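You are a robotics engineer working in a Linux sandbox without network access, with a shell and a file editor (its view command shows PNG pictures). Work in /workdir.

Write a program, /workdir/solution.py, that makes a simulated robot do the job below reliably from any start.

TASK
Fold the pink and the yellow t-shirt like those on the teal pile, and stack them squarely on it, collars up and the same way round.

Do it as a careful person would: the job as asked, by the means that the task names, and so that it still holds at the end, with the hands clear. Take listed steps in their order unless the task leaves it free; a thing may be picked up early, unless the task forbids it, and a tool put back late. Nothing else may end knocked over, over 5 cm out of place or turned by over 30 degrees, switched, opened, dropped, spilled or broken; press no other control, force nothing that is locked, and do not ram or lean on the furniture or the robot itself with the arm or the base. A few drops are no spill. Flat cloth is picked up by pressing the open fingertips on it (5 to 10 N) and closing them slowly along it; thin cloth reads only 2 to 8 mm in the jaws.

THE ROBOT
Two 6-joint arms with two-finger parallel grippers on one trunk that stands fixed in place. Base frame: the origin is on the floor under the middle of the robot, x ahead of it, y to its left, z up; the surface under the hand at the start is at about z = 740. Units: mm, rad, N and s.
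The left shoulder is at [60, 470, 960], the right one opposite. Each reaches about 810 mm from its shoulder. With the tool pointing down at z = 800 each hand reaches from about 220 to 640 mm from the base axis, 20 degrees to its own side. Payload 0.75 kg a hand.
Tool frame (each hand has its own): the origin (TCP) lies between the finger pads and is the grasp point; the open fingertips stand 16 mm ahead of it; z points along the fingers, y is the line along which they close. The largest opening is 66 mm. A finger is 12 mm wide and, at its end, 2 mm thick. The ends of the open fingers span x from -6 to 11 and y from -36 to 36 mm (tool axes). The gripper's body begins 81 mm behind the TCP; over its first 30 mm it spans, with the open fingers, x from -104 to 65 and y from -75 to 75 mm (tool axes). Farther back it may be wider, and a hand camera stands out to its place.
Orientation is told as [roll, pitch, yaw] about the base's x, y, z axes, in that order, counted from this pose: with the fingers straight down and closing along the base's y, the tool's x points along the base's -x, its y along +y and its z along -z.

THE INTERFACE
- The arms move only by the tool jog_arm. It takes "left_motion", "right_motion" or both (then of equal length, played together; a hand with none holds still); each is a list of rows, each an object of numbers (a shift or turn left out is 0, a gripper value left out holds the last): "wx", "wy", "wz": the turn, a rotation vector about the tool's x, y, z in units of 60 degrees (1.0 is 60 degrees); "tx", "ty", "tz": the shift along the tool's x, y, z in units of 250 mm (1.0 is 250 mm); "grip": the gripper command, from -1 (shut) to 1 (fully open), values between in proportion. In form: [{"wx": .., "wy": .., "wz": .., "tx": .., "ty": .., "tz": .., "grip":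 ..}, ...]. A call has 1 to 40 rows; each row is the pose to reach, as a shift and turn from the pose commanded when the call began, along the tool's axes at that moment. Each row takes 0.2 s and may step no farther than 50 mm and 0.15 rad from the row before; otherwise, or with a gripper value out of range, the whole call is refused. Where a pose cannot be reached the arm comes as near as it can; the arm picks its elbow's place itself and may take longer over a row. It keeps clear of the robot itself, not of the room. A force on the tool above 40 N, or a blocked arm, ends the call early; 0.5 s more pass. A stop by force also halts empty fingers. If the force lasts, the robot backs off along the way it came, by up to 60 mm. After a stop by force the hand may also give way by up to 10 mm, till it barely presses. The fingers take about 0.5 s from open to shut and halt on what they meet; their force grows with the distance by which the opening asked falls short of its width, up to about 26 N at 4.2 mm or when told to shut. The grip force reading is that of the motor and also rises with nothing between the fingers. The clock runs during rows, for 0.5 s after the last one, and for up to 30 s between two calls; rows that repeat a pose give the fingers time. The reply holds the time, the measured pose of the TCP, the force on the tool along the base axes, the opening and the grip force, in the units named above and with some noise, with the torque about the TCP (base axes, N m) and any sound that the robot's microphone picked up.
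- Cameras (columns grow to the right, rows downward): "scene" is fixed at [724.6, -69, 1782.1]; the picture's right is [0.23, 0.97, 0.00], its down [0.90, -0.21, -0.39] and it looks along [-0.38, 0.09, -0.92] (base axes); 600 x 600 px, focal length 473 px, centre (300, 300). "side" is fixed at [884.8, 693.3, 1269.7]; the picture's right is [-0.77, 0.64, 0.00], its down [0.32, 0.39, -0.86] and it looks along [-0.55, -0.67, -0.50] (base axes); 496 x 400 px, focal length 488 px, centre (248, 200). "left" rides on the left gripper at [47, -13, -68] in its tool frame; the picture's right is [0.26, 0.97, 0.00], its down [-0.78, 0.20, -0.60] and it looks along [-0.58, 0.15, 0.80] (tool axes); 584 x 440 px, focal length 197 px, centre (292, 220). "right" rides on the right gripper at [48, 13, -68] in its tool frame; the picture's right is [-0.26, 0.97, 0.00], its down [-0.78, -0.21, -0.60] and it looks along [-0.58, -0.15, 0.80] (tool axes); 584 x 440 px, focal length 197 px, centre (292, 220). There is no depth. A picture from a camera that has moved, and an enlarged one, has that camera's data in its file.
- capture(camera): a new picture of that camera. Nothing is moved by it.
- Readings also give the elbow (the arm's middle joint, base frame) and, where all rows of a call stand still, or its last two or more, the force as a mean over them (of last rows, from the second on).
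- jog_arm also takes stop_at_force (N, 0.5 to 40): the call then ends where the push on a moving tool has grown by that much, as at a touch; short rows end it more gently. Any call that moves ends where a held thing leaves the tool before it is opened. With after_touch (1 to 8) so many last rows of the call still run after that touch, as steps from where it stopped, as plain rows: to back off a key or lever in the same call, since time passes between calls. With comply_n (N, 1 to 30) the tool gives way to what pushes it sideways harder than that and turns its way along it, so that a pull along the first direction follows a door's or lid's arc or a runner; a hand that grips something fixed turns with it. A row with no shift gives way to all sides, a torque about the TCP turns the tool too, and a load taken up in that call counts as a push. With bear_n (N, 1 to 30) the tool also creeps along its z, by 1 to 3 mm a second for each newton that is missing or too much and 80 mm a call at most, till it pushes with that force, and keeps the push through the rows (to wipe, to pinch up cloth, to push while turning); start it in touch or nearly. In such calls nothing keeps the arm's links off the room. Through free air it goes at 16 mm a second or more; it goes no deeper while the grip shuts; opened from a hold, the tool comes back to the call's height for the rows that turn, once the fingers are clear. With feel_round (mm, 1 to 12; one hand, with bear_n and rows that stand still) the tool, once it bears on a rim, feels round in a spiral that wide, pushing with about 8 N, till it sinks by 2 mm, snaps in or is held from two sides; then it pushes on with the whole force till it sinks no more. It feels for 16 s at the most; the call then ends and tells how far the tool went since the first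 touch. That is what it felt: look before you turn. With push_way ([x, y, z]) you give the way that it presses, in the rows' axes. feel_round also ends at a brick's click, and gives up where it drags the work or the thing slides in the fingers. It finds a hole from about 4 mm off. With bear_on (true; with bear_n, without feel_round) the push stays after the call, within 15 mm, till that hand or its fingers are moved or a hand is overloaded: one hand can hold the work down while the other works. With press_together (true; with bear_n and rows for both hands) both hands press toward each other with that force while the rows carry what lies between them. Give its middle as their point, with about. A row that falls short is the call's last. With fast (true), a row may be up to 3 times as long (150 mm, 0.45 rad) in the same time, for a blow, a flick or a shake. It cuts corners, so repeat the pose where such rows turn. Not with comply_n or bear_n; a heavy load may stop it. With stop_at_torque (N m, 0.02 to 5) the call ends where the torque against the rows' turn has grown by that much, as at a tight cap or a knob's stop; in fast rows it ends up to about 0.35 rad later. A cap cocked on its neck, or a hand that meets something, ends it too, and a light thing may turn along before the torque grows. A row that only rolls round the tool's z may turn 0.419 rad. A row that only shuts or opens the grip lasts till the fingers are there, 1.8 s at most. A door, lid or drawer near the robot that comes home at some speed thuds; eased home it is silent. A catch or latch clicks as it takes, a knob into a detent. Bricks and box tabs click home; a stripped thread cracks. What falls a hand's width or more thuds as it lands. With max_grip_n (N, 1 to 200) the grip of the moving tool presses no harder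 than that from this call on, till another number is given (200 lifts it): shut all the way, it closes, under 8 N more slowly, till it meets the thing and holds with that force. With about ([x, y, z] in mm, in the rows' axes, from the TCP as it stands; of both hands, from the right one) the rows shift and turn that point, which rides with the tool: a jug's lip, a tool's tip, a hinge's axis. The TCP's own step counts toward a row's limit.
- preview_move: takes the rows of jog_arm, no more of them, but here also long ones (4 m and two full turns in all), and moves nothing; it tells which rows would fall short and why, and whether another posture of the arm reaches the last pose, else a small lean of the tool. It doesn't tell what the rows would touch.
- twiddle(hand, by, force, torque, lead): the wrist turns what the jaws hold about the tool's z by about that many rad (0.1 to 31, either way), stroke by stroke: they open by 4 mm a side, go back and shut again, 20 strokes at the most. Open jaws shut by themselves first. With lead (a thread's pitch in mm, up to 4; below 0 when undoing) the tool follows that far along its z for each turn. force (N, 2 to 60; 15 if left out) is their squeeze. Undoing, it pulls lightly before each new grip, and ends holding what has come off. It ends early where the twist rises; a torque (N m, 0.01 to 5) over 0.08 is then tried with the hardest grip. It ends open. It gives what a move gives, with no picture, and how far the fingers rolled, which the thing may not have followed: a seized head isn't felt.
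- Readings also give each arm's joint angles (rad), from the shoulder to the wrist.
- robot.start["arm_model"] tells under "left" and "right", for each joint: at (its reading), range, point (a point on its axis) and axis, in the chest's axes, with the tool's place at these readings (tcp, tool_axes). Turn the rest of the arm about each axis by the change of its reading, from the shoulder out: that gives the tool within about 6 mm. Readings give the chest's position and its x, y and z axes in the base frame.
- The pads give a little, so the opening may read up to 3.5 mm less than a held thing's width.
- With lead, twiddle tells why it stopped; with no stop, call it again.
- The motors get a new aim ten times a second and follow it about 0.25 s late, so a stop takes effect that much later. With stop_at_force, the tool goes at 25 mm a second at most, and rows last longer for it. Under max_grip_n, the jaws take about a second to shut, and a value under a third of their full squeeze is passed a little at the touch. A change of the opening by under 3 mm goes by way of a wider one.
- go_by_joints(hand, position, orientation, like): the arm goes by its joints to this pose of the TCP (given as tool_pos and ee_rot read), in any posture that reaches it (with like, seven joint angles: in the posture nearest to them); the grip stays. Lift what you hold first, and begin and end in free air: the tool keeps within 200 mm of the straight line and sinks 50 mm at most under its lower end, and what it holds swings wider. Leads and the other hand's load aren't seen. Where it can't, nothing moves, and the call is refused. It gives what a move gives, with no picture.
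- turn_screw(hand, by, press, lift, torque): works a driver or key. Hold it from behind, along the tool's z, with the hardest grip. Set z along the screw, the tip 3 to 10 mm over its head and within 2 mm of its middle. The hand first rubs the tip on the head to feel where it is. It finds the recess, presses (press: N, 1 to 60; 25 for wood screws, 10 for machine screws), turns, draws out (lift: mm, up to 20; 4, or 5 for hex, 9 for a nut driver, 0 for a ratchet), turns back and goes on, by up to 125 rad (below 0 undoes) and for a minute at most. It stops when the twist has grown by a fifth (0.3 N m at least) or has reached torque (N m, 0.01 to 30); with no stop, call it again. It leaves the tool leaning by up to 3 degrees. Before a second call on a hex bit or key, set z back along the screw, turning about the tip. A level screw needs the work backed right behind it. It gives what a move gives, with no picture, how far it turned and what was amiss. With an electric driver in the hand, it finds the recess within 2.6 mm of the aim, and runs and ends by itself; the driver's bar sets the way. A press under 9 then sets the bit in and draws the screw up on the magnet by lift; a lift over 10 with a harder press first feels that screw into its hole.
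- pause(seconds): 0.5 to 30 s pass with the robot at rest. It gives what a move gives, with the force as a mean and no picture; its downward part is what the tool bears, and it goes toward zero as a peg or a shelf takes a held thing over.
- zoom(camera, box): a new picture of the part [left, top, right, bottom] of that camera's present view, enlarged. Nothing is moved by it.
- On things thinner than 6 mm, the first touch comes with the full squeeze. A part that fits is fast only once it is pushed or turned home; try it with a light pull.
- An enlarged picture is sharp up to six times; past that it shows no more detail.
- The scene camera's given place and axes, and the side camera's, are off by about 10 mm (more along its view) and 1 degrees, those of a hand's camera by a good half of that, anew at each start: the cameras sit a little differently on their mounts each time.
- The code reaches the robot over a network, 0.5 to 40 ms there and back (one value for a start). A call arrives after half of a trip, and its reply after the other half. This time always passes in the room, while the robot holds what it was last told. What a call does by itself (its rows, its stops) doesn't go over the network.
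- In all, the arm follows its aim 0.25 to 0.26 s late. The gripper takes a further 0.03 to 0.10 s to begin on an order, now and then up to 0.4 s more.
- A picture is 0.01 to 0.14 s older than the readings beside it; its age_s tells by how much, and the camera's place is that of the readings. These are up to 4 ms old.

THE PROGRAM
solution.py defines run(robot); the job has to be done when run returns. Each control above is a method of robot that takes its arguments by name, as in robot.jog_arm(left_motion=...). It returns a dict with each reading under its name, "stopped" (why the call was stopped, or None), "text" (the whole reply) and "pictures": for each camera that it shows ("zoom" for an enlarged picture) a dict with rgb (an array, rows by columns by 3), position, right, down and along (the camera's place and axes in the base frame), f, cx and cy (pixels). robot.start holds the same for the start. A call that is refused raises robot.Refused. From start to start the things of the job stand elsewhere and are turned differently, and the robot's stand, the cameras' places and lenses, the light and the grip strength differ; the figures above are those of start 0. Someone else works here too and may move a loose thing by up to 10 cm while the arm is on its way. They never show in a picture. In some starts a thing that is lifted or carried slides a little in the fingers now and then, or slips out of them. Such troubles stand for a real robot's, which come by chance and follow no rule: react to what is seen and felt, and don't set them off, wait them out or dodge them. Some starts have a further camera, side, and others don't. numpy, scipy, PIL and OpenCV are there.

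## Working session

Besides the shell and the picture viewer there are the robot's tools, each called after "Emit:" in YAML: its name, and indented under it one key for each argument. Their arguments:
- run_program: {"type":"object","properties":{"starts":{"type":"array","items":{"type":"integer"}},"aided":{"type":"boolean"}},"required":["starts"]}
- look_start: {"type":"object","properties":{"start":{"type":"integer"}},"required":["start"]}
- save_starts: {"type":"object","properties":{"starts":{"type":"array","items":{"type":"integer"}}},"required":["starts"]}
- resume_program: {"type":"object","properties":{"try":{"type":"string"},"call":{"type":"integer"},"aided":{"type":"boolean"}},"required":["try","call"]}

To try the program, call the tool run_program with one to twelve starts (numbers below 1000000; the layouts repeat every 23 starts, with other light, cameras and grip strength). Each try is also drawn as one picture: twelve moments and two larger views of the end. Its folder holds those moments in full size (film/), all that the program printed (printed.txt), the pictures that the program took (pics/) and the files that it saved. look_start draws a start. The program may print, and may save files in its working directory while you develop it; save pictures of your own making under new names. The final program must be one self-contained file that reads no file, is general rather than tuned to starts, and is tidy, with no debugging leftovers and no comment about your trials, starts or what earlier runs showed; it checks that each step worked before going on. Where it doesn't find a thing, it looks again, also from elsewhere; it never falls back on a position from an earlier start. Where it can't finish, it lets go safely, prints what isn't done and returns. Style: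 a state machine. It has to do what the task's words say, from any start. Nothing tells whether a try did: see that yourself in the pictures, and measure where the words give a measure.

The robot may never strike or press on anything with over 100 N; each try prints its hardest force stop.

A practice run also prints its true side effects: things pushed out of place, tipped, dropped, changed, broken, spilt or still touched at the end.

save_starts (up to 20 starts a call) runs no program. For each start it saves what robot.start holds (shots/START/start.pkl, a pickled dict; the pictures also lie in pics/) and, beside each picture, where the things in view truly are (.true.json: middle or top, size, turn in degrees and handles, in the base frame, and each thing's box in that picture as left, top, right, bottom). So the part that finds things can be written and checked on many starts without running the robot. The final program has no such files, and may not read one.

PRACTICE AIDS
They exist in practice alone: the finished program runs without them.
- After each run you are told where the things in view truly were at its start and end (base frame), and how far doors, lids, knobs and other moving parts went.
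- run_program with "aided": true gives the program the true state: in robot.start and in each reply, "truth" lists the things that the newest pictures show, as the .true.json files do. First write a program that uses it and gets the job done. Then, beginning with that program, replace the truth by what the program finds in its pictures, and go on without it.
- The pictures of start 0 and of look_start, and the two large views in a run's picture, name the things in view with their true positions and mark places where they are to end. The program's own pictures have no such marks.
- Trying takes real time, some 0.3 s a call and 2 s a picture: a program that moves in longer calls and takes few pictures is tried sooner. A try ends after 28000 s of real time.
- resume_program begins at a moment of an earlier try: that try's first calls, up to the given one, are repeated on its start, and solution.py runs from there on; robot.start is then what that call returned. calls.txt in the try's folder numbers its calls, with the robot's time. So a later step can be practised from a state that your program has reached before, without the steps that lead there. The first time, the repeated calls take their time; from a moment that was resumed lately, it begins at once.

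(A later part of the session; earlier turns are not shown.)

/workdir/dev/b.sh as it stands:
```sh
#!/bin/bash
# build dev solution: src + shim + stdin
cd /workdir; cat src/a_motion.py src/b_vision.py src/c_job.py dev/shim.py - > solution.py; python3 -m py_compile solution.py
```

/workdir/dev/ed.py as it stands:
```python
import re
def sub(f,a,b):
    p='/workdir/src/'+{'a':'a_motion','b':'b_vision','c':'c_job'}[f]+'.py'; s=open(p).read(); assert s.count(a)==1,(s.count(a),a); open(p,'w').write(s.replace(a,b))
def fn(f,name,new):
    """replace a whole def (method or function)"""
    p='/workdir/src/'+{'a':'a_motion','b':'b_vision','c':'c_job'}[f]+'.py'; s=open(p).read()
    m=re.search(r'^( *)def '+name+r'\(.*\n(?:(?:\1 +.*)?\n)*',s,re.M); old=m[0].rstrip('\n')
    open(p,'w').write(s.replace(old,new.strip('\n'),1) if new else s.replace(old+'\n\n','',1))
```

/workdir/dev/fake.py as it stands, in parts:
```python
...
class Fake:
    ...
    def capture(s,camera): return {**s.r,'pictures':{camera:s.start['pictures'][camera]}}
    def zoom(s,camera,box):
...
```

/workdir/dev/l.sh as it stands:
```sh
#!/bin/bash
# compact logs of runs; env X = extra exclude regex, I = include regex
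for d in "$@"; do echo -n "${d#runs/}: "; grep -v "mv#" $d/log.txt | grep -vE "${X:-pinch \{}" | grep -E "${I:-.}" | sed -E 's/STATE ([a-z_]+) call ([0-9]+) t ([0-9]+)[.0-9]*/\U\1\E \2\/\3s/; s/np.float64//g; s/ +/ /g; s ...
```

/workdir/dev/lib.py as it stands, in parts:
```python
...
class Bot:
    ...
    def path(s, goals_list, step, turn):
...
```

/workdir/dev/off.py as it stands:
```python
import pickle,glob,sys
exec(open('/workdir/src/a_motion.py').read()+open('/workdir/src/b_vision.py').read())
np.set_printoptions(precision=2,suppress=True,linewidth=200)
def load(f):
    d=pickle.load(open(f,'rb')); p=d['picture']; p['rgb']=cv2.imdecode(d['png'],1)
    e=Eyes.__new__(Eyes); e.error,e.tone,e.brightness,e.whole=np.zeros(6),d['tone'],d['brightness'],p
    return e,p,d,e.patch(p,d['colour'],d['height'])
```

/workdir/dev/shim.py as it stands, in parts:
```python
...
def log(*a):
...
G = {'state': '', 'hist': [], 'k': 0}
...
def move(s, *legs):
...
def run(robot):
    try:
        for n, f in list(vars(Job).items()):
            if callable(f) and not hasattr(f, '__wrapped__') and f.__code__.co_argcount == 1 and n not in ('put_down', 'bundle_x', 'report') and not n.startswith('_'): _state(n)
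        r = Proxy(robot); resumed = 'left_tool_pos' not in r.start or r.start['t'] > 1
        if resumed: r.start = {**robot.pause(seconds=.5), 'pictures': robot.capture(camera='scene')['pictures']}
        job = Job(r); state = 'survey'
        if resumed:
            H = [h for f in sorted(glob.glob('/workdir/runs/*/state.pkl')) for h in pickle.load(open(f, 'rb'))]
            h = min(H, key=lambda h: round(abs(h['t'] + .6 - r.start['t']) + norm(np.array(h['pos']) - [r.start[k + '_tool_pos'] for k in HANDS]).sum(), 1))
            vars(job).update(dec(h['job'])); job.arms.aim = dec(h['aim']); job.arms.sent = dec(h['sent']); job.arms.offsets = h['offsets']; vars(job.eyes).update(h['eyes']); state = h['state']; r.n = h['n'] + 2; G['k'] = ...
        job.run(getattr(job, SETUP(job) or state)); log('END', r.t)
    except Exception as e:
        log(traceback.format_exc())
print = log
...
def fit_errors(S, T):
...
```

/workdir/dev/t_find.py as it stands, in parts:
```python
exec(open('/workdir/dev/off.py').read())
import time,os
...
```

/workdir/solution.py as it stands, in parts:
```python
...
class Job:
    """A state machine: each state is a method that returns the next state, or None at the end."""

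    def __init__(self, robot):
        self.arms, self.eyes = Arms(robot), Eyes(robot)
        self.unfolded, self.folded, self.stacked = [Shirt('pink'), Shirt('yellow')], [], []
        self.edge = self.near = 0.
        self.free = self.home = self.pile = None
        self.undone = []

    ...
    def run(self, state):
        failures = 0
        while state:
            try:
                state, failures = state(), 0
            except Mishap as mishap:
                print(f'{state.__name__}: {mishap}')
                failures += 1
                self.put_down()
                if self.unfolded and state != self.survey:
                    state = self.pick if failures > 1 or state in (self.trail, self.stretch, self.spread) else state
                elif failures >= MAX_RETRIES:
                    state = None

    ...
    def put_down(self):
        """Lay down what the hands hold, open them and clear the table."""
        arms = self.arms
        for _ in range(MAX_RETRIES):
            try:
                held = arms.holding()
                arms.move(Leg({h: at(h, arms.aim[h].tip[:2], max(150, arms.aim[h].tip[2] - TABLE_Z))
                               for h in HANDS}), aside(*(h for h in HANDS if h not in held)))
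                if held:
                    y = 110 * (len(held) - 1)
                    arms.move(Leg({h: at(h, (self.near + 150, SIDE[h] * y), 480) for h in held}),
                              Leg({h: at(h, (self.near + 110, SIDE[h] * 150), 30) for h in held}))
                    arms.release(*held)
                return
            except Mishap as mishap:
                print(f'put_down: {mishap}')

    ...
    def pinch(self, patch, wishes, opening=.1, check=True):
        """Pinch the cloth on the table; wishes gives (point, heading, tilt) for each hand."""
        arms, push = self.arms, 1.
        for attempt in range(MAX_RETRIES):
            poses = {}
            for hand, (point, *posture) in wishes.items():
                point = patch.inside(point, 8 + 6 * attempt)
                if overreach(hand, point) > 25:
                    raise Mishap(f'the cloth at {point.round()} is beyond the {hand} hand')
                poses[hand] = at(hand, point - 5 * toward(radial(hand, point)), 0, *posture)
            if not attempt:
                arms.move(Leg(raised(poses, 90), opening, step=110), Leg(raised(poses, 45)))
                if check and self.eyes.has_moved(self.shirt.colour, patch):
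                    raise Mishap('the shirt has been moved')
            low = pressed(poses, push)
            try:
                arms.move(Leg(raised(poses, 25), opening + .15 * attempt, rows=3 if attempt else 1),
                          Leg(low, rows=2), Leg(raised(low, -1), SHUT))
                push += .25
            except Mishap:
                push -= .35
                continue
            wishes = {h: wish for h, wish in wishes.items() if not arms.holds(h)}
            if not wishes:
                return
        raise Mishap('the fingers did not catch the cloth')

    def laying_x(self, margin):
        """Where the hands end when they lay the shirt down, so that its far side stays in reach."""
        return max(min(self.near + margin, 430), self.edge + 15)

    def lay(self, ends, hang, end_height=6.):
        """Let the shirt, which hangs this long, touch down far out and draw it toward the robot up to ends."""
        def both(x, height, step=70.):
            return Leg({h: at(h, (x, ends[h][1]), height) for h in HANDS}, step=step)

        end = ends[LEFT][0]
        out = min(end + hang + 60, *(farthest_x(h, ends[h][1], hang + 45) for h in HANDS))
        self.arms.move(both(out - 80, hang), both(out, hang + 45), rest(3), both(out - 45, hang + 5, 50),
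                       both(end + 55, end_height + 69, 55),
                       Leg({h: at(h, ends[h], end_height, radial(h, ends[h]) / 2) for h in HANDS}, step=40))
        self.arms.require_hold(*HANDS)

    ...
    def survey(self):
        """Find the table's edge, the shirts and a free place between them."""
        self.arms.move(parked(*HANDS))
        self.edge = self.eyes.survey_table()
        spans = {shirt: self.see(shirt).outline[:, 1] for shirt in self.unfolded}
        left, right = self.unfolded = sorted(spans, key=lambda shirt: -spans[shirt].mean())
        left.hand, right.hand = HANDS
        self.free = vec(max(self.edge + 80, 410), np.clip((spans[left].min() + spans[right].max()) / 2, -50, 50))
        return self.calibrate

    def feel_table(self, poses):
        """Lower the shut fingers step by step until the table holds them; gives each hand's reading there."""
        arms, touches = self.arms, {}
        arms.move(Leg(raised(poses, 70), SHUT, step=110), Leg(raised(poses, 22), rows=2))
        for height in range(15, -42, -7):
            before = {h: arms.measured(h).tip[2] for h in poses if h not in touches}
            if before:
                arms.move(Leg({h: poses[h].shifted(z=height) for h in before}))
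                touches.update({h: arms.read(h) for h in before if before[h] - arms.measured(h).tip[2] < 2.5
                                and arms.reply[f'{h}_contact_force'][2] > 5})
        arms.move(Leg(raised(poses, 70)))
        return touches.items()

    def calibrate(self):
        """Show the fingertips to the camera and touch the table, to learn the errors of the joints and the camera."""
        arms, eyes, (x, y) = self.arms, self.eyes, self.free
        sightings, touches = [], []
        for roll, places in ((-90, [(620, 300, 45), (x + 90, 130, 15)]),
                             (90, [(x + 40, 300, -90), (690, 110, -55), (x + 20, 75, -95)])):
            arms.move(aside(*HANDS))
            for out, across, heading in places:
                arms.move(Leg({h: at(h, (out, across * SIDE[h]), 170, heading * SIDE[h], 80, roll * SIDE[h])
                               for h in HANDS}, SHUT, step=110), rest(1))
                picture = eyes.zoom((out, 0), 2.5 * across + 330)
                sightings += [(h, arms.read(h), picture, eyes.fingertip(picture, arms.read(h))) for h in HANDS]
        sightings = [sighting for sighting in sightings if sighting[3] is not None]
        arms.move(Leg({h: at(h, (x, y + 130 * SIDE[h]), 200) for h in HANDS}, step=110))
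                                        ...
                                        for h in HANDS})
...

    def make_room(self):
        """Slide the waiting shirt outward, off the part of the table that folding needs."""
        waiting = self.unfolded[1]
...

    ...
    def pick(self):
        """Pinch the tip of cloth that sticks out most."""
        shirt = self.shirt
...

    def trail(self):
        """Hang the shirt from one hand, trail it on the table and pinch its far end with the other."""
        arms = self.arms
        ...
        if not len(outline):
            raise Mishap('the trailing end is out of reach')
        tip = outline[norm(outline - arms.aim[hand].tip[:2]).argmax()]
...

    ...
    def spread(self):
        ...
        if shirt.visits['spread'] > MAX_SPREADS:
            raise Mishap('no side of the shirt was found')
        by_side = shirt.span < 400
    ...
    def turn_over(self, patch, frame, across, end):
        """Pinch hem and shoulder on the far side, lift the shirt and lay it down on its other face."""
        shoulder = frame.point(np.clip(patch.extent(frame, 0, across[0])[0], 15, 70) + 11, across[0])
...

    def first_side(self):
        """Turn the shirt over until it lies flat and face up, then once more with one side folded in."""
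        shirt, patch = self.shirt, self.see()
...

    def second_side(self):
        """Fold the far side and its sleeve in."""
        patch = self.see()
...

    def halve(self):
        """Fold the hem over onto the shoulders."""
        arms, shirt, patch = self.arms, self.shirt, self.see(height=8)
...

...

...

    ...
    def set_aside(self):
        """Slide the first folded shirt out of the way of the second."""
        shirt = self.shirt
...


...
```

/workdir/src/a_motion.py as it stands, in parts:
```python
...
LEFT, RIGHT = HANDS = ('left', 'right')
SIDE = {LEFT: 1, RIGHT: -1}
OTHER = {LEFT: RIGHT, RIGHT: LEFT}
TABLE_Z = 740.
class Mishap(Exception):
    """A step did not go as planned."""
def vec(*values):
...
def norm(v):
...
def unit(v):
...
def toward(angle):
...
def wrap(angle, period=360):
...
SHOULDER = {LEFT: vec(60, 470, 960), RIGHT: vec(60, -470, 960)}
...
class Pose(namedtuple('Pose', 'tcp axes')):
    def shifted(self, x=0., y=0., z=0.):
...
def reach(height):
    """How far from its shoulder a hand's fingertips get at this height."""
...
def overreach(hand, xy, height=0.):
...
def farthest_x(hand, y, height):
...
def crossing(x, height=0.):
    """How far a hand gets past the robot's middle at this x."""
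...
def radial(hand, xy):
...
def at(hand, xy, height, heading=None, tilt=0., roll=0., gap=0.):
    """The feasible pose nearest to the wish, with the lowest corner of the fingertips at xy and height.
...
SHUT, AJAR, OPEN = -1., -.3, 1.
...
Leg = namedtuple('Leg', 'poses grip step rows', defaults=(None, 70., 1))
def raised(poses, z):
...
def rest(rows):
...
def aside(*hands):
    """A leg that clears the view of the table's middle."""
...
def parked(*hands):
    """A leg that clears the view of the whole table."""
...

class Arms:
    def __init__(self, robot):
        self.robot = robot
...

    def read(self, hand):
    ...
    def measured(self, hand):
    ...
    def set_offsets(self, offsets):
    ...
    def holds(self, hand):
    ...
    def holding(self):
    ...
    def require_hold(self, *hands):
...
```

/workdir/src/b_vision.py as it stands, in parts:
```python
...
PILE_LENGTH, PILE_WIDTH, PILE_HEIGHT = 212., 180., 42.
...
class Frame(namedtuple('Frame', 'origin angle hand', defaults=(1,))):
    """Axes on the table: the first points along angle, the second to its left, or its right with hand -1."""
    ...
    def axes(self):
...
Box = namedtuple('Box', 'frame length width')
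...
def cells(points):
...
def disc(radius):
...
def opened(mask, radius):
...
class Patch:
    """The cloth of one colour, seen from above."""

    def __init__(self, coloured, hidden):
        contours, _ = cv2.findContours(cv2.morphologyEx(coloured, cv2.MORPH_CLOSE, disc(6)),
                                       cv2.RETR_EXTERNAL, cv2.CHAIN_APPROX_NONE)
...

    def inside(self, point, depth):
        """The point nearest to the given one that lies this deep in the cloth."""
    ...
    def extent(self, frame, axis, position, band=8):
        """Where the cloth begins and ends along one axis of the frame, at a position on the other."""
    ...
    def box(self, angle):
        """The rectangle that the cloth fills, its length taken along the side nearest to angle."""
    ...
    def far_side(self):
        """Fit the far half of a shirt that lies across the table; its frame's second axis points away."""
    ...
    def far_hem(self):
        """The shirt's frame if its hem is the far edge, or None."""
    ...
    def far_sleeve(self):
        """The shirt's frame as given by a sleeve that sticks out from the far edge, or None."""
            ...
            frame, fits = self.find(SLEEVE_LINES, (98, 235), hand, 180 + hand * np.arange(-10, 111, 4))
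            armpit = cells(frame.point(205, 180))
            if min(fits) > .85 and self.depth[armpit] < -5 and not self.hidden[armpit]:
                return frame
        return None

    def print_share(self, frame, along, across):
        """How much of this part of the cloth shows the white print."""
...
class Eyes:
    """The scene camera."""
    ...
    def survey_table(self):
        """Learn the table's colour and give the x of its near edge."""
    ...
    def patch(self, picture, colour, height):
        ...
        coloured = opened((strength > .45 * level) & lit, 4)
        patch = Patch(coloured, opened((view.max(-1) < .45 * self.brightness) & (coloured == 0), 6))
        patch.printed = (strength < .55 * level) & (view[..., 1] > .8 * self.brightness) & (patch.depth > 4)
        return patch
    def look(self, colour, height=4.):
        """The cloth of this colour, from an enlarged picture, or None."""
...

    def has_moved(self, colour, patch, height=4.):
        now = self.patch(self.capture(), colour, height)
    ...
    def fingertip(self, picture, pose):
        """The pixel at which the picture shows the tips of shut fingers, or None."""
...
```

View /workdir/view/t.png

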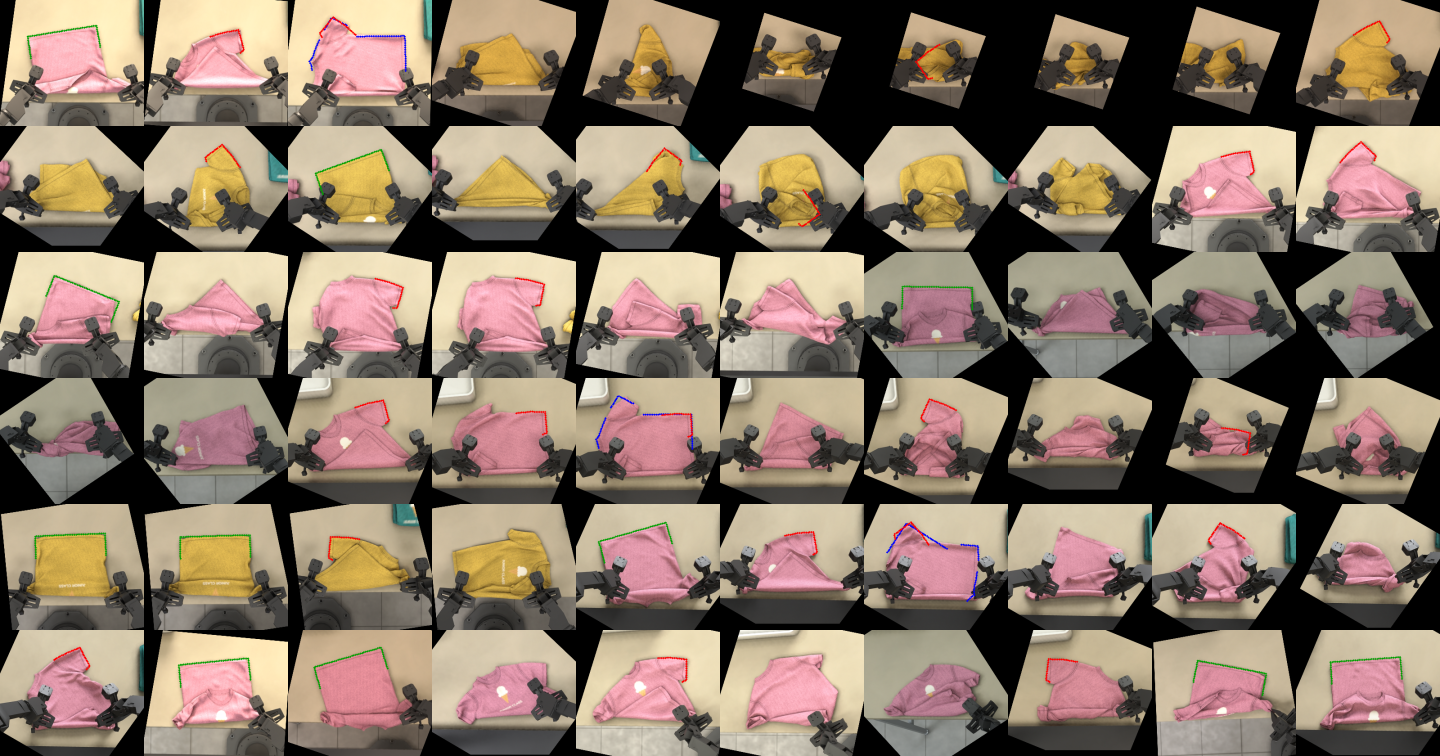

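```bash
cd /workdir && cat > /tmp/e1.py <<'E'
import sys; sys.path.insert(0,'/workdir/dev')
from ed import *
sub('b','''        patch = Patch(coloured, opened((view.max(-1) < .45 * self.brightness) & (coloured == 0), 6))
''','''        dark = view.max(-1) < np.where(yellow < -.1, .8, .45) * self.brightness        # the arms are black and grey
        patch = Patch(coloured, opened(dark & (coloured == 0), 6))
''')
E
python3 /tmp/e1.py; rm -f view/t.png; python3 dev/t_find.py runs/056*/v*spread.pkl $(ls runs/05[2-4]*/v*{spread,walk}.pkl 2>/dev/null)
```

```text
0.17804408073425293
```

View /workdir/view/t.png

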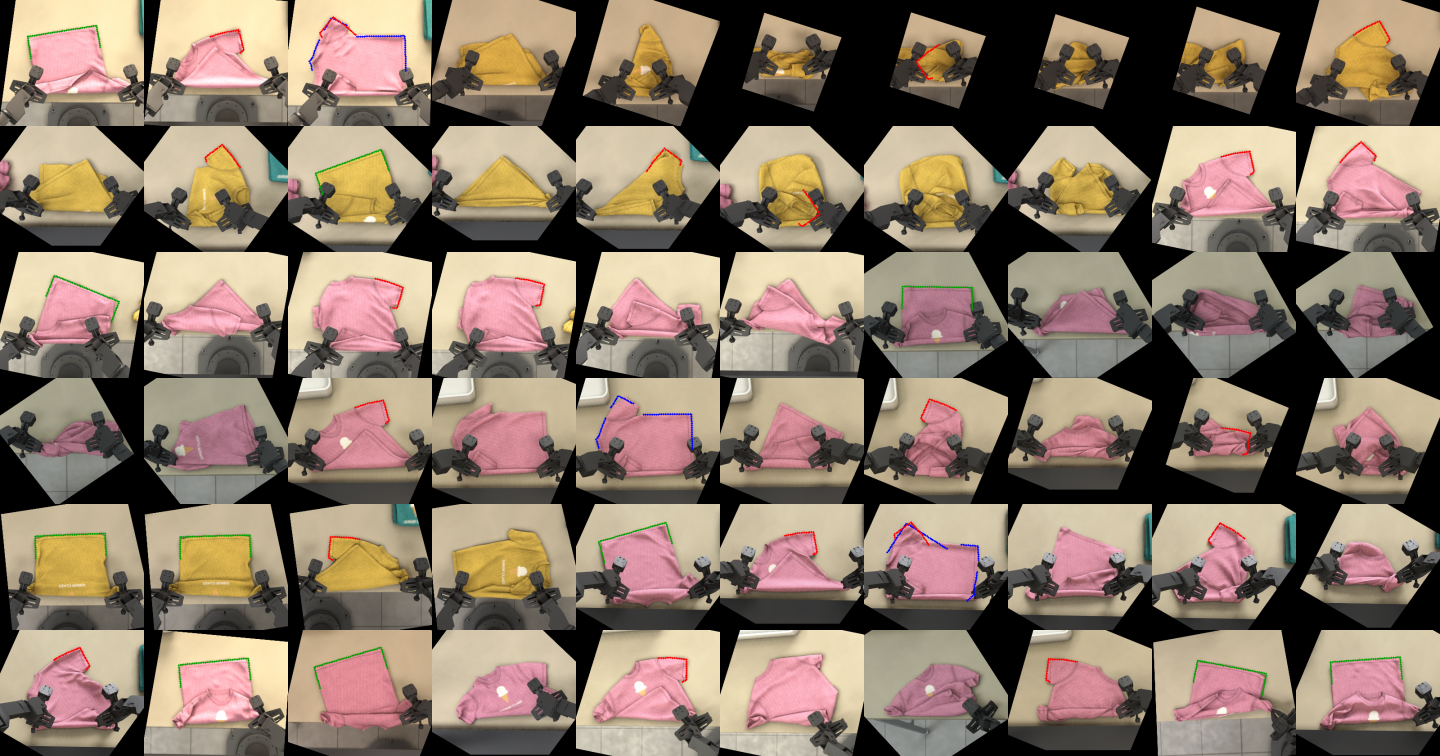

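```bash
cd /workdir && rm -f view/t.png; F='first|second|halve|swing' C=30 python3 dev/g.py 330 4 runs/056_start1; sed -n '/STATE first_side call 113/,$p' runs/056_start1/log.txt | sed -E 's/ +/ /g; s/\. / /g; s/\.\]/]/g' | cut -c1-150
```

```text
STATE first_side call 113 t 134.6
 fit [471 5] -84 99/100/91 A121 p0.17 -116 -115 -144
 pinch {'left': array([560., 194]), 'right': array([ 598., -192])}
 mv#116 t136.9 l:[557 197 49] e[1 1 4] Fz2 w35.9 r:[ 594 -196 50] e[-2 -2 5] Fz2 w36.7 (['stops so far: 1, the hardest at 40 N'], [[0.483, 0.953, 0.0,
 mv#118 t138.8 l:[562 190 3] e[ 6 -6 16] Fz13 w2.1 r:[ 601 -184 4] e[ 5 9 20] Fz13 w1.9 (['stops so far: 1, the hardest at 40 N'], [[0.489, 1.042, 0.0
 mv#119 t139.6 l:[554 195 34] e[ -1 -2 -12] Fz-4 w2.1 r:[ 591 -190 27] e[ -4 4 -18] Fz-5 w1.8 (['stops so far: 1, the hardest at 40 N'], [[0.489, 0.98
 mv#120 t144.8 l:[357 190 13] e[ 8 -2 7] Fz4 w2.1 r:[ 357 -175 12] e[8 2 6] Fz4 w1.5 (['stops so far: 1, the hardest at 40 N'], [[0.74, 0.529, 0.0, 1.
 mv#121 t151.5 l:[329 477 237] e[-1 -3 -8] Fz-5 w22.7 r:[ 328 -478 235] e[ -2 2 -10] Fz-3 w23.6 (['stops so far: 1, the hardest at 40 N'], [[-0.051, -
STATE second_side call 121 t 151.5
 fit [454 24] -88 100/97/69 A109 p0.01 -94 -89 -94
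 pinch {'left': array([660., 120]), 'right': array([ 601., -174])}
 mv#124 t154.2 l:[665 118 55] e[ 3 -1 6] Fz3 w36.8 r:[ 600 -176 48] e[ 1 -2 2] Fz2 w36.4 (['stops so far: 1, the hardest at 40 N'], [[0.511, 1.176, 0.
 mv#126 t156.1 l:[673 110 9] e[10 -8 23] Fz9 w3.5 r:[ 607 -164 5] e[ 8 10 20] Fz13 w1.7 (['stops so far: 1, the hardest at 40 N'], [[0.515, 1.194, 0.0
 mv#127 t158.5 l:[451 115 12] e[8 1 0] Fz-0 w3.5 r:[ 525 -177 6] e[ 4 -0 -6] Fz-2 w1.7 (['stops so far: 1, the hardest at 40 N'], [[0.724, 0.857, 0.0,
 mv#128 t165.5 l:[333 478 249] e[ 3 -1 4] Fz2 w23.5 r:[ 336 -476 239] e[ 6 4 -6] Fz1 w23.5 (['stops so far: 1, the hardest at 40 N'], [[-0.058, -0.265
STATE halve call 128 t 165.5
 box [450 13] 273 406x157 ext [422 193]
 pinch {'left': array([ 400., -180]), 'right': array([ 554., -166])}
 mv#131 t167.9 l:[ 407 -177 46] e[ 8 4 -5] Fz5 w42.5 r:[ 551 -161 49] e[-1 1 -0] Fz2 w42.3 (['stops so far: 1, the hardest at 40 N'], [[1.012, 1.117, 
 mv#133 t169.2 l:[ 411 -185 16] e[0 0 0] Fz15 w42.5 r:[ 561 -155 10] e[0 0 0] Fz18 w42.8 (['left hand out of reach, approached as far as the arm can: 
 mv#134 t171.5 l:[ 400 -186 14] e[ 0 -5 20] Fz16 w4.3 r:[ 559 -150 10] e[ 8 8 15] Fz20 w4.5 (['stops so far: 1, the hardest at 40 N'], [[1.026, 1.196,
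 mv#135 t173.6 l:[ 404 -200 193] e[ -3 2 -43] Fz-2 w4.3 r:[ 547 -184 202] e[ -2 -0 -32] Fz-7 w4.0 (['stops so far: 1, the hardest at 40 N'], [[1.016, 
 mv#138 t176.8 l:[393 38 21] e[-1 1 -5] Fz4 w4.3 r:[539 53 20] e[ 2 -4 -5] Fz8 w4.1 (['stops so far: 1, the hardest at 40 N'], [[0.756, 0.67, 0.0, 1.8
 mv#139 t180.2 l:[328 478 243] e[-2 -2 -2] Fz-6 w23.2 r:[ 329 -480 239] e[-1 -0 -6] Fz1 w22.8 (['stops so far: 1, the hardest at 40 N'], [[-0.04, -0.2
STATE swing call 139 t 180.2
 box [468 11] 92 197x166 ext [219 187]
 mv#142 t185.3 l:[328 475 235] e[ -1 -5 -10] Fz-5 w0.0 r:[ 328 -479 231] e[ -2 2 -14] Fz-5 w0.2 (['stops so far: 1, the hardest at 40 N'], [[-0.031, -
STATE swing call 142 t 185.3
 box [434 17] 171 179x180 ext [206 199]
STATE set_aside call 144 t 185.3
END 185.3
```

View /workdir/view/t.png

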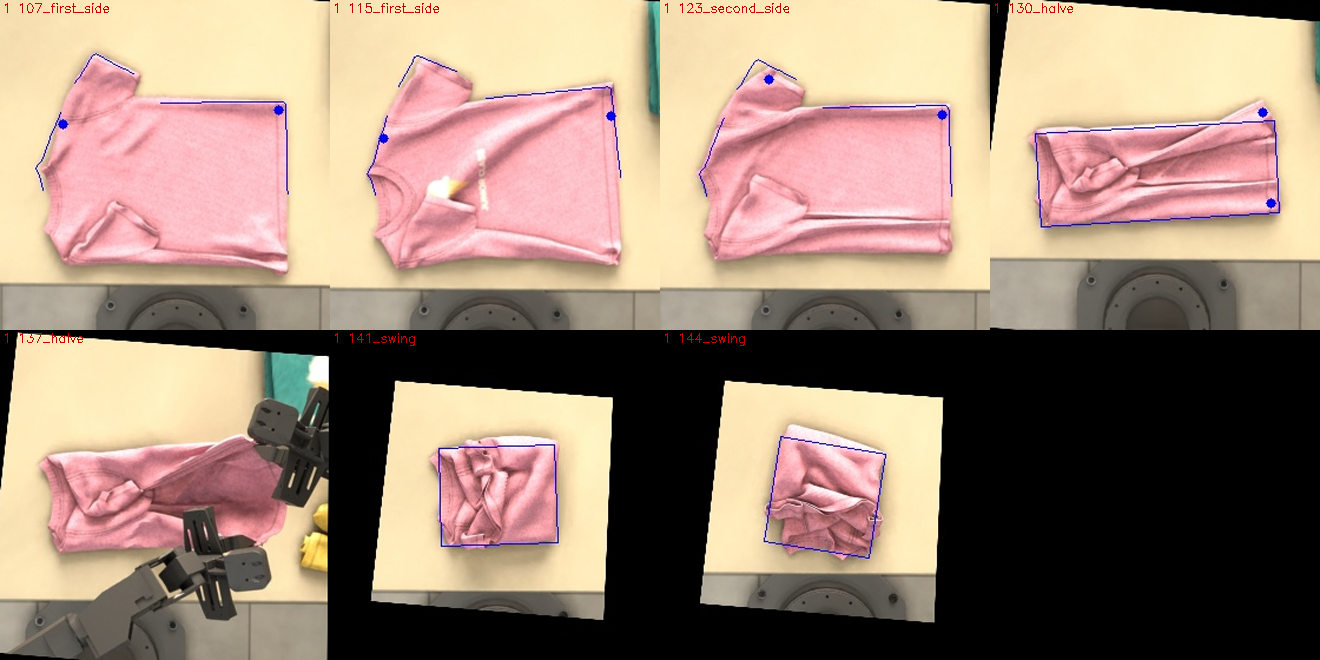

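```bash
cd /workdir && cat > /tmp/e1.py <<'E'
import sys; sys.path.insert(0,'/workdir/dev')
from ed import *
# ---- motion
fn('a','pressed','''
def pressing(hand, xy, top, share, *posture):
    """The pose at which the soft arm presses with about share times 10 N on a thing this high."""
    return at(hand, xy, top - share * np.interp(norm(xy - SHOULDER[hand][:2]), [330, 520, 700], [4, 11, 20]), *posture)


def hovering(poses, height):
    return {hand: pose.shifted(z=TABLE_Z + height - pose.lowest) for hand, pose in poses.items()}
''')
fn('a','release','''
    def let_go(self, *hands):
        """Open the hands and lift them; cloth that is still found between the fingers is shaken off."""
        poses = {h: self.aim[h] for h in hands}
        loosen = [Leg(raised(poses, 1), AJAR), Leg(raised(poses, 20), AJAR, rows=2), Leg(raised(poses, 45), .2)]
        for _ in range(3):
            self.move(*loosen, Leg(raised(poses, 100)), Leg(raised(poses, 101), SHUT))
            poses = {h: pose for h, pose in poses.items() if self.holds(h)}
            if not poses:
                return
            loosen = [Leg({h: pose.shifted(*shift) for h, pose in poses.items()}, OPEN, step=140)
                      for shift in [(0, 0, 100), (40, 0, 30), (-20, 30, 110), (0, -40, 30), (0, 0, 110), (0, 0, 20)]]
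        raise Mishap('the cloth clings to the fingers')

    def release(self, *hands):
        self.let_go(*hands)
        self.move(aside(*hands))
''')
# ---- vision
sub('b','''            armpit = cells(frame.point(205, 180))
            if min(fits) > .85 and self.depth[armpit] < -5 and not self.hidden[armpit]:
''','''            armpit, cuff = cells(frame.point(205, 180)), cells(frame.point(104, 244))
            if min(fits) > .85 and self.depth[armpit] < -5 and not (self.hidden[armpit] or self.hidden[cuff]):
''')
sub('b','''    def __init__(self, coloured, hidden):
''','''    def __init__(self, colour, height, coloured, hidden):
        self.colour, self.height = colour, height
''')
sub('b','Patch(coloured, opened(','Patch(colour, height, coloured, opened(')
fn('b','has_moved','''
    def require_unmoved(self, patch):
        now = self.patch(self.capture(), patch.colour, patch.height)
        if now and (cv2.dilate(patch.mask | patch.hidden, disc(10))[cells(now.points)] == 0).sum() > 350:
            raise Mishap(f'the {patch.colour} cloth has been moved')
''')
fn('b','pile','''
    def pile(self, patch):
        """The frame of the pile's top, along it toward the collar; a part of the pile in view is enough."""
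        if len(patch.edges) < 60:
            raise Mishap('too little of the pile is in view')
        camera = self.whole['position']
        shrink = (patch.colour == 'teal') * (PILE_HEIGHT - 8) / (camera[2] - TABLE_Z)       # its sides show as well
        half = vec(PILE_LENGTH, PILE_WIDTH) / 2

        def misfit(q):
            frame = Frame(q[:2], q[2])
            below, local = frame.local(camera[:2]), frame.local(patch.edges)
            high, low = half + shrink * np.maximum(0, below - half), -half + shrink * np.minimum(0, below + half)
            return np.maximum(local - high, low - local).max(1)

        corner = vec(patch.edges[:, 0].min() + half[0], patch.edges[:, 1].max() - half[1])
        q = least_squares(misfit, [*corner, 0], loss='cauchy', f_scale=3).x
        return Frame(q[:2], q[2])
''')
E
python3 /tmp/e1.py
cat > src/c_job.py <<'E'
# ----------------------------------------------------------------- the job

NEAREST_X = 235.
FOLDED_HEIGHT = 18.
MAX_PICKS, MAX_SPREADS, MAX_RETRIES = 8, 8, 3
LOOSE, FOLDED, STACKED = range(3)


class Shirt:
    def __init__(self, colour):
        self.colour = colour
        self.stage = LOOSE
        self.hand = None        # the hand on whose side it is shaken out
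        self.keeper = None      # the hand that took hold of it last
        self.by_side = False    # whether the hands hold a hem corner and the shoulder above it
        self.shift = 0.         # how far to the left it is laid down next
        self.span = 0.          # distance between the hands with the cloth taut
        self.collar = 0.        # direction in which the collar lies
        self.place = vec(0, 0)  # where it lies once it is folded
        self.visits = Counter()


class Job:
    """A state machine: each state is a method that returns the next state, or None at the end."""

    def __init__(self, robot):
        self.arms, self.eyes = Arms(robot), Eyes(robot)
        self.shirts = [Shirt('pink'), Shirt('yellow')]
        self.edge = self.near = 0.      # x of the table's edge, and of the nearest place to work at
        self.free = None                # a bare place on the table
        self.home = self.pile = None    # the pile's own place, and its frame while it is away from there
        self.layers = ['teal']
        self.lean = vec(0, 0)           # from the pile's middle to that of its top layer
        self.given_up = False

    @property
    def shirt(self):
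        """The shirt that is dealt with next."""
        return min(self.shirts, key=lambda shirt: (shirt.stage, shirt.place[1]))

    @property
    def top(self):
        return PILE_HEIGHT + FOLDED_HEIGHT * (len(self.layers) - 1)

    @property
    def ready_place(self):
        """Where a folded shirt lies to be taken up by both hands."""
        x = max(self.edge + 75, 425)
        return vec(x, min(150, crossing(x - 32) + 45))

    @property
    def stacking_place(self):
        x = max(self.edge + 75, 430)
        return vec(x, -min(190, crossing(x + 34, 58) + 45))

    def run(self, state):
        failures = Counter()
        while state:
            try:
                state, failures[state] = state(), 0
            except Mishap as mishap:
                print(f'{state.__name__}: {mishap}')
                failures[state] += 1
                self.put_down()
                state = self.recover(state, failures[state])

    def recover(self, state, failures):
        """The state to go on with after this one has failed so many times in a row."""
        if state in (self.pick, self.trail, self.stretch, self.spread):
            return self.plan
        if state in (self.first_side, self.second_side, self.halve):
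            return state if failures < MAX_RETRIES else self.plan
        if state == self.flip:
            return self.inspect
        if failures < MAX_RETRIES:
            return state
        if state in (self.calibrate, self.make_room):
            return self.plan
        self.given_up = True
        return self.report if state in (self.survey, self.return_pile) else self.plan

    def plan(self):
        """Choose the next part of the job."""
        stage = self.shirt.stage
        if stage == FOLDED and not self.given_up:
            return self.bring if self.pile else self.fetch_pile
        if self.pile:
            return self.return_pile
        return self.pick if stage == LOOSE and not self.given_up else self.report

    def report(self):
        for shirt in self.shirts:
            if shirt.stage != STACKED:
                print(f"not done: the {shirt.colour} shirt is not {'stacked' if shirt.stage else 'folded and stacked'}")
        if self.pile:
            print('not done: the pile is not back in its place')

    # ------------------------------------------------------------ helpers

    def put_down(self):
        """Lay down what the hands hold, open them and clear the table."""
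        arms = self.arms
        for _ in range(MAX_RETRIES):
            try:
                held = arms.holding()
                arms.move(Leg({h: at(h, arms.aim[h].tip[:2], max(150, arms.aim[h].tip[2] - TABLE_Z))
                               for h in HANDS}), aside(*(h for h in HANDS if h not in held)))
                if held:
                    ys = {h: 110 * SIDE[h] * (len(held) - 1) + 90 * bool(self.pile) for h in held}
                    arms.move(Leg({h: at(h, (self.near + 170, ys[h]), 480) for h in held}),
                              Leg({h: at(h, (self.near + 70, ys[h]), 30) for h in held}))
                    arms.release(*held)
                return
            except Mishap as mishap:
                print(f'put_down: {mishap}')

    def see(self, colour=None, height=4.):
        colour, arms = colour or self.shirt.colour, self.arms
        patch = self.eyes.look(colour, height)
        if patch is None and len(arms.holding()) < 2:
            arms.move(parked(*(h for h in HANDS if not arms.holds(h))))
            patch = self.eyes.look(colour, height)
        if patch is None:
            raise Mishap(f'no {colour} cloth is in view')
        return patch

    def pinch(self, patch, wishes, opening=.1, top=0.):
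        """Pinch cloth that lies at the height top; wishes gives (point, heading, tilt) for each hand."""
        arms, push = self.arms, 1.
        for attempt in range(MAX_RETRIES):
            poses = {}
            for hand, (point, *posture) in wishes.items():
                point = patch.inside(point, 7 + 5 * attempt)
                if overreach(hand, point) > 25:
                    raise Mishap(f'the cloth at {point.round()} is beyond the {hand} hand')
                skid = np.interp(norm(point - SHOULDER[hand][:2]), [300, 540, 650], [7, 9, 15])
                poses[hand] = pressing(hand, point - skid * toward(radial(hand, point)), top, push, *posture)
            if not attempt:
                arms.move(Leg(hovering(poses, top + 90), opening, step=110), Leg(hovering(poses, top + 45)))
                if not arms.holding():
                    self.eyes.require_unmoved(patch)
            try:
                arms.move(Leg(hovering(poses, top + 25), opening + .15 * attempt, rows=3 if attempt else 1),
                          Leg(poses, rows=2), Leg(raised(poses, -1), SHUT))
                push += .25
            except Mishap:
                push -= .35
                continue
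            wishes = {h: wish for h, wish in wishes.items() if not arms.holds(h)}
            if not wishes:
                return
        raise Mishap('the fingers did not catch the cloth')

    def pinch_both(self, patch, wishes, opening=.1):
        """Pinch with both hands or with neither, so that the cloth stays as it lies."""
        try:
            self.pinch(patch, wishes, opening)
        except Mishap:
            if self.arms.holding():
                self.arms.let_go(*self.arms.holding())
            raise

    def laying_x(self, margin):
        """Where the hands end when they lay the shirt down, so that its far side stays in reach."""
        return max(min(self.near + margin, 430), self.edge + 15)

    def lay(self, ends, hang, end_height=6.):
        """Let the shirt, which hangs this long, touch down far out and draw it toward the robot up to ends."""
        def both(x, height, step=70.):
            return Leg({h: at(h, (x, ends[h][1]), height) for h in HANDS}, step=step)

        end = ends[LEFT][0]
        out = min(end + hang + 60, *(farthest_x(h, ends[h][1], hang + 45) for h in HANDS))
        self.arms.move(both(out - 80, hang), both(out, hang + 45), rest(3), both(out - 45, hang + 5, 50),
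                       both(end + 55, end_height + 69, 55),
                       Leg({h: at(h, ends[h], end_height, radial(h, ends[h]) / 2) for h in HANDS}, step=40))
        self.arms.require_hold(*HANDS)

    def slide(self, hand, patch, start, goal, top, heading):
        """Press the open fingertips on a thing this high and draw it along."""
        def pose(xy):
            return {hand: pressing(hand, xy, top, 1.5, heading, 25)}

        arms = self.arms
        arms.move(Leg(hovering(pose(start), top + 110), OPEN, step=110), Leg(hovering(pose(start), top + 45), rows=2))
        self.eyes.require_unmoved(patch)
        arms.move(Leg(pose(start), rows=4))
        began = arms.measured(hand).tip[:2]
        arms.move(*(Leg(pose(xy), step=30) for xy in np.linspace(start, goal, 4)[1:]))
        lag = np.clip(goal - start - (arms.measured(hand).tip[:2] - began), -45, 45)
        arms.move(Leg(pose(goal + lag), step=30))
        end = pose(start + arms.measured(hand).tip[:2] - began)
        arms.move(Leg(hovering(end, top + 20), rows=2), Leg(hovering(end, top + 120)), parked(hand))

    def slide_pile(self, goal, tolerance):
        """Slide the pile until its top layer lies at the goal; gives that layer's frame."""
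        def in_reach(xy):
            return xy - max(0, overreach(RIGHT, xy) + 8) * toward(radial(RIGHT, xy))

        for _ in range(5):
            patch = self.see(self.layers[-1], self.top - 3)
            frame = self.eyes.pile(patch)
            start = end = frame.origin
            if norm(goal - start) < tolerance:
                return frame
            if norm(in_reach(goal) - in_reach(start)) < 70:
                end = goal
            elif overreach(RIGHT, start) > 15:
                end = in_reach(start) - 10 * toward(radial(RIGHT, start))
            else:
                end = in_reach(start + 1.04 * (goal - start))
            offset = max(in_reach(start) - start, in_reach(end) - end, key=norm)
            self.slide(RIGHT, patch, start + offset, end + offset, self.top - 6 * (len(self.layers) - 1), 20)
        raise Mishap('the pile does not slide into place')

    # ------------------------------------------------------------ getting ready

    def survey(self):
        """Find the table's edge, the shirts and a free place between them."""
        self.arms.move(parked(*HANDS))
        self.edge = self.eyes.survey_table()
        self.near = max(self.edge, 250)
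        spans = {shirt: self.see(shirt.colour).outline[:, 1] for shirt in self.shirts}
        left, right = self.shirts = sorted(spans, key=lambda shirt: -spans[shirt].mean())
        left.hand, right.hand = HANDS
        self.free = vec(max(self.edge + 80, 410), np.clip((spans[left].min() + spans[right].max()) / 2, -50, 50))
        return self.calibrate

    def feel_table(self, poses):
        """Lower the shut fingers step by step until the table holds them; gives each hand's reading there."""
        arms, touches = self.arms, {}
        arms.move(Leg(raised(poses, 70), SHUT, step=110), Leg(raised(poses, 22), rows=2))
        for height in range(15, -42, -7):
            before = {h: arms.measured(h).tip[2] for h in poses if h not in touches}
            if before:
                arms.move(Leg({h: poses[h].shifted(z=height) for h in before}))
                touches.update({h: arms.read(h) for h in before if before[h] - arms.measured(h).tip[2] < 2.5
                                and arms.reply[f'{h}_contact_force'][2] > 5})
        arms.move(Leg(raised(poses, 70)))
        return touches.items()

    def calibrate(self):
        """Show the fingertips to the camera and touch the table, to learn the errors of the joints and the camera."""
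        arms, eyes, (x, y) = self.arms, self.eyes, self.free
        sightings, touches = [], []
        for roll, places in ((-90, [(620, 320, 45), (x + 70, 215, 5)]),
                             (90, [(x + 40, 300, -90), (690, 110, -55), (x + 20, 75, -95)])):
            arms.move(aside(*HANDS))
            for out, across, heading in places:
                arms.move(Leg({h: at(h, (out, across * SIDE[h]), 170, heading * SIDE[h], 80, roll * SIDE[h])
                               for h in HANDS}, SHUT, step=110), rest(1))
                picture = eyes.zoom((out, 0), 2.5 * across + 330)
                sightings += [(h, arms.read(h), picture, eyes.fingertip(picture, arms.read(h))) for h in HANDS]
        sightings = [sighting for sighting in sightings if sighting[3] is not None]
        arms.move(Leg({h: at(h, (x, y + 130 * SIDE[h]), 200) for h in HANDS}, step=110))
        for out, across, heading, tilt in ((0, 110, -45, -10), (0, 70, -90, 45), (60, 80, -40, 40), (50, 110, 5, 30)):
            touches += self.feel_table({h: at(h, (x + out, y + across * SIDE[h]), 0, heading * SIDE[h], tilt)
                                        for h in HANDS})
        arms.move(aside(*HANDS), parked(*HANDS))
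        offsets, eyes.error = fit_errors(sightings, touches)
        arms.set_offsets(offsets)
        self.edge = eyes.survey_table()
        self.near = max(self.edge, 250)
        return self.make_room

    def make_room(self):
        """Slide the waiting shirt outward, off the part of the table that folding needs."""
        waiting = self.shirts[1]
        patch, side = self.see(waiting.colour, 15), SIDE[waiting.hand]
        lack = np.interp(self.near, [300, 440], [320, 390]) - (side * patch.outline[:, 1]).min()
        if lack > 20:
            start = patch.middle - vec(0, 30 * side)
            self.slide(waiting.hand, patch, start, start + vec(0, side * lack), 14, 0)
        return self.plan

    # ------------------------------------------------------------ shaking out

    def pick(self):
        """Pinch the tip of cloth that sticks out most."""
        shirt = self.shirt
        shirt.visits = Counter(pick=shirt.visits['pick'] + 1)
        if shirt.visits['pick'] > MAX_PICKS:
            self.given_up = True
            return self.plan
        patch = self.see(height=8)
        for hand in shirt.hand, OTHER[shirt.hand]:
            outline = patch.edges[(patch.edges[:, 0] > max(self.edge, 205)) & (overreach(hand, patch.edges) < 0)]
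            if len(outline):
                tip = outline[norm(outline - patch.middle).argmax()]
                self.pinch(patch, {hand: (patch.inside(tip, 14),)}, .4)
                return self.trail
        self.arms.move(parked(*HANDS))
        raise Mishap('no part of the shirt is seen in reach')

    def trail(self):
        """Hang the shirt from one hand, trail it on the table and pinch its far end with the other."""
        arms, shirt = self.arms, self.shirt
        hand = arms.holding()[0]
        other, side = OTHER[hand], SIDE[hand]
        x = np.clip(self.edge + 140, 380, 545)
        y = -side * np.interp(x, [380, 545], [45, 75])
        end = (max(x, self.edge + 140), y + 440 * side)
        arms.move(Leg({hand: at(hand, arms.aim[hand].tip[:2], max(200, arms.aim[hand].tip[2] - TABLE_Z)),
                       **aside(other).poses}),
                  Leg({hand: at(hand, (x - 30, y + 200 * side), 520)}, step=90), Leg({hand: at(hand, (x, y), 515)}),
                  rest(3), Leg({hand: at(hand, (x, y + 60 * side), 435)}, step=50),
                  Leg({hand: at(hand, end, 35, -45 * side, 20)}, step=60))
        arms.require_hold(hand)
        patch = self.see(height=8)
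        outline = patch.edges[(patch.edges[:, 0] > max(self.edge, NEAREST_X)) & (overreach(other, patch.edges) < 15)]
        if not len(outline):
            raise Mishap('the trailing end is out of reach')
        tip = outline[norm(outline - arms.aim[hand].tip[:2]).argmax()]
        self.pinch(patch, {other: (patch.inside(tip, 11),)}, .25)
        shirt.keeper, shirt.by_side, shirt.shift = other, False, 0.
        return self.stretch

    def stretch(self):
        """Draw the hands apart until the cloth is taut, to learn how far apart they hold it."""
        arms, shirt = self.arms, self.shirt
        asked, lift = 290, [Leg(raised(arms.aim, 90))]
        while True:
            arms.move(*lift, Leg({h: at(h, (self.near / 2 + 350, SIDE[h] * asked / 2), 360, -30 * SIDE[h], 50)
                                  for h in HANDS}, rows=2, step=80), rest(1))
            if len(arms.holding()) == 1:
                return self.trail
            arms.require_hold(*HANDS)
            shirt.span = norm(arms.measured(LEFT).tip - arms.measured(RIGHT).tip)
            if asked - shirt.span > 30 or asked > 520:
                shirt.visits['lay'] = 0
                return self.spread
            asked, lift = shirt.span + 66, []

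    def next_hold(self, patch):
        """Which hand shifts to which point, whether the shirt is then held by one side, and where to lay it next."""
        shirt, hem, sleeve = self.shirt, patch.far_hem(), patch.far_sleeve()
        if hem:
            hand = OTHER[shirt.hand]
            lack = 95 - crossing(self.arms.aim[hand].tip[0] + 240)
            return hand, hem.point(427, 155 * SIDE[hand]), False, -SIDE[hand] * np.clip(lack, 0, 150)
        if sleeve:
            return LEFT if sleeve.axes[:, 1].sum() < 0 else RIGHT, sleeve.point(55, 148), True, 0.
        outline = patch.edges if len(patch.edges) else patch.outline
        return OTHER[shirt.keeper], outline[outline[:, 0].argmax()], False, 0.

    def spread(self):
        """Lay the shirt out and shift one hand, until the hands hold a hem corner and the shoulder above it."""
        arms, shirt = self.arms, self.shirt
        shirt.visits.update(['spread', 'lay'])
        if shirt.visits['spread'] > MAX_SPREADS:
            raise Mishap('no side of the shirt was found')
        x = self.laying_x(45) if shirt.by_side else max(self.edge, NEAREST_X + 15)
        hang = 375 if shirt.by_side else np.interp(shirt.span, [380, 440], [420, 330])
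        self.lay({h: vec(x, shirt.shift + SIDE[h] * max(110, shirt.span / 2 - 12)) for h in HANDS}, hang, 12)
        patch = self.see()
        frame, fits = patch.far_side()
        flat = patch.area > 78000 and (fits[0] if shirt.by_side else min(fits)) > .7
        if flat and shirt.by_side and abs(wrap(frame.angle - 90, 180)) < 27:
            arms.release(*HANDS)
            return self.first_side
        hand, point, by_side, shift = self.next_hold(patch)
        point = patch.inside(point, 12)
        if shirt.visits['lay'] == 1 and (flat or shirt.by_side and patch.area > 85000 and not patch.far_hem()):
            shirt.by_side, shirt.shift = True, 0.
        elif shirt.visits['lay'] < 3 and overreach(hand, point) > 12:
            lack = 25 - crossing(point[0]) - SIDE[hand] * point[1]
            shirt.shift = np.clip(shirt.shift + SIDE[hand] * .8 * lack, -170, 170)
        else:
            arms.let_go(hand)
            if overreach(hand, point) > 25 or norm(point - arms.aim[OTHER[hand]].tip[:2]) < 190:
                return self.trail
            self.pinch(patch, {hand: (point,)}, .2)
            shirt.keeper, shirt.by_side, shirt.shift = hand, by_side, shift
            return self.stretch
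        arms.move(Leg(raised(arms.aim, 90)))
        return self.spread

    # ------------------------------------------------------------ folding

    def turn_over(self, patch, frame, across, end):
        """Pinch hem and shoulder on the far side, lift the shirt and lay it down on its other face."""
        shoulder = frame.point(np.clip(patch.extent(frame, 0, across[0])[0], 15, 70) + 11, across[0])
        hem = frame.point(np.clip(patch.extent(frame, 0, across[1])[1], 390, 445) - 11, across[1])
        points = dict(zip(HANDS, sorted((hem, shoulder), key=lambda point: -point[1])))
        self.pinch_both(patch, {h: (points[h], radial(h, points[h]) / 3) for h in HANDS})
        span = norm(self.arms.measured(LEFT).tip - self.arms.measured(RIGHT).tip)
        self.arms.move(Leg(raised(self.arms.aim, 60)))
        self.arms.require_hold(*HANDS)
        self.lay({h: end + vec(0, SIDE[h] * (span / 2 - 3)) for h in HANDS}, across[1] + 225)
        self.arms.release(*HANDS)

    def first_side(self):
        """Turn the shirt over until it lies flat and face up, then once more with one side folded in."""
        shirt, patch = self.shirt, self.see()
        frame, fits = patch.far_side()
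        shirt.visits['turn'] += 1
        if min(fits[:2]) < .5 or patch.area < 70000 or shirt.visits['turn'] > 6:
            return self.plan
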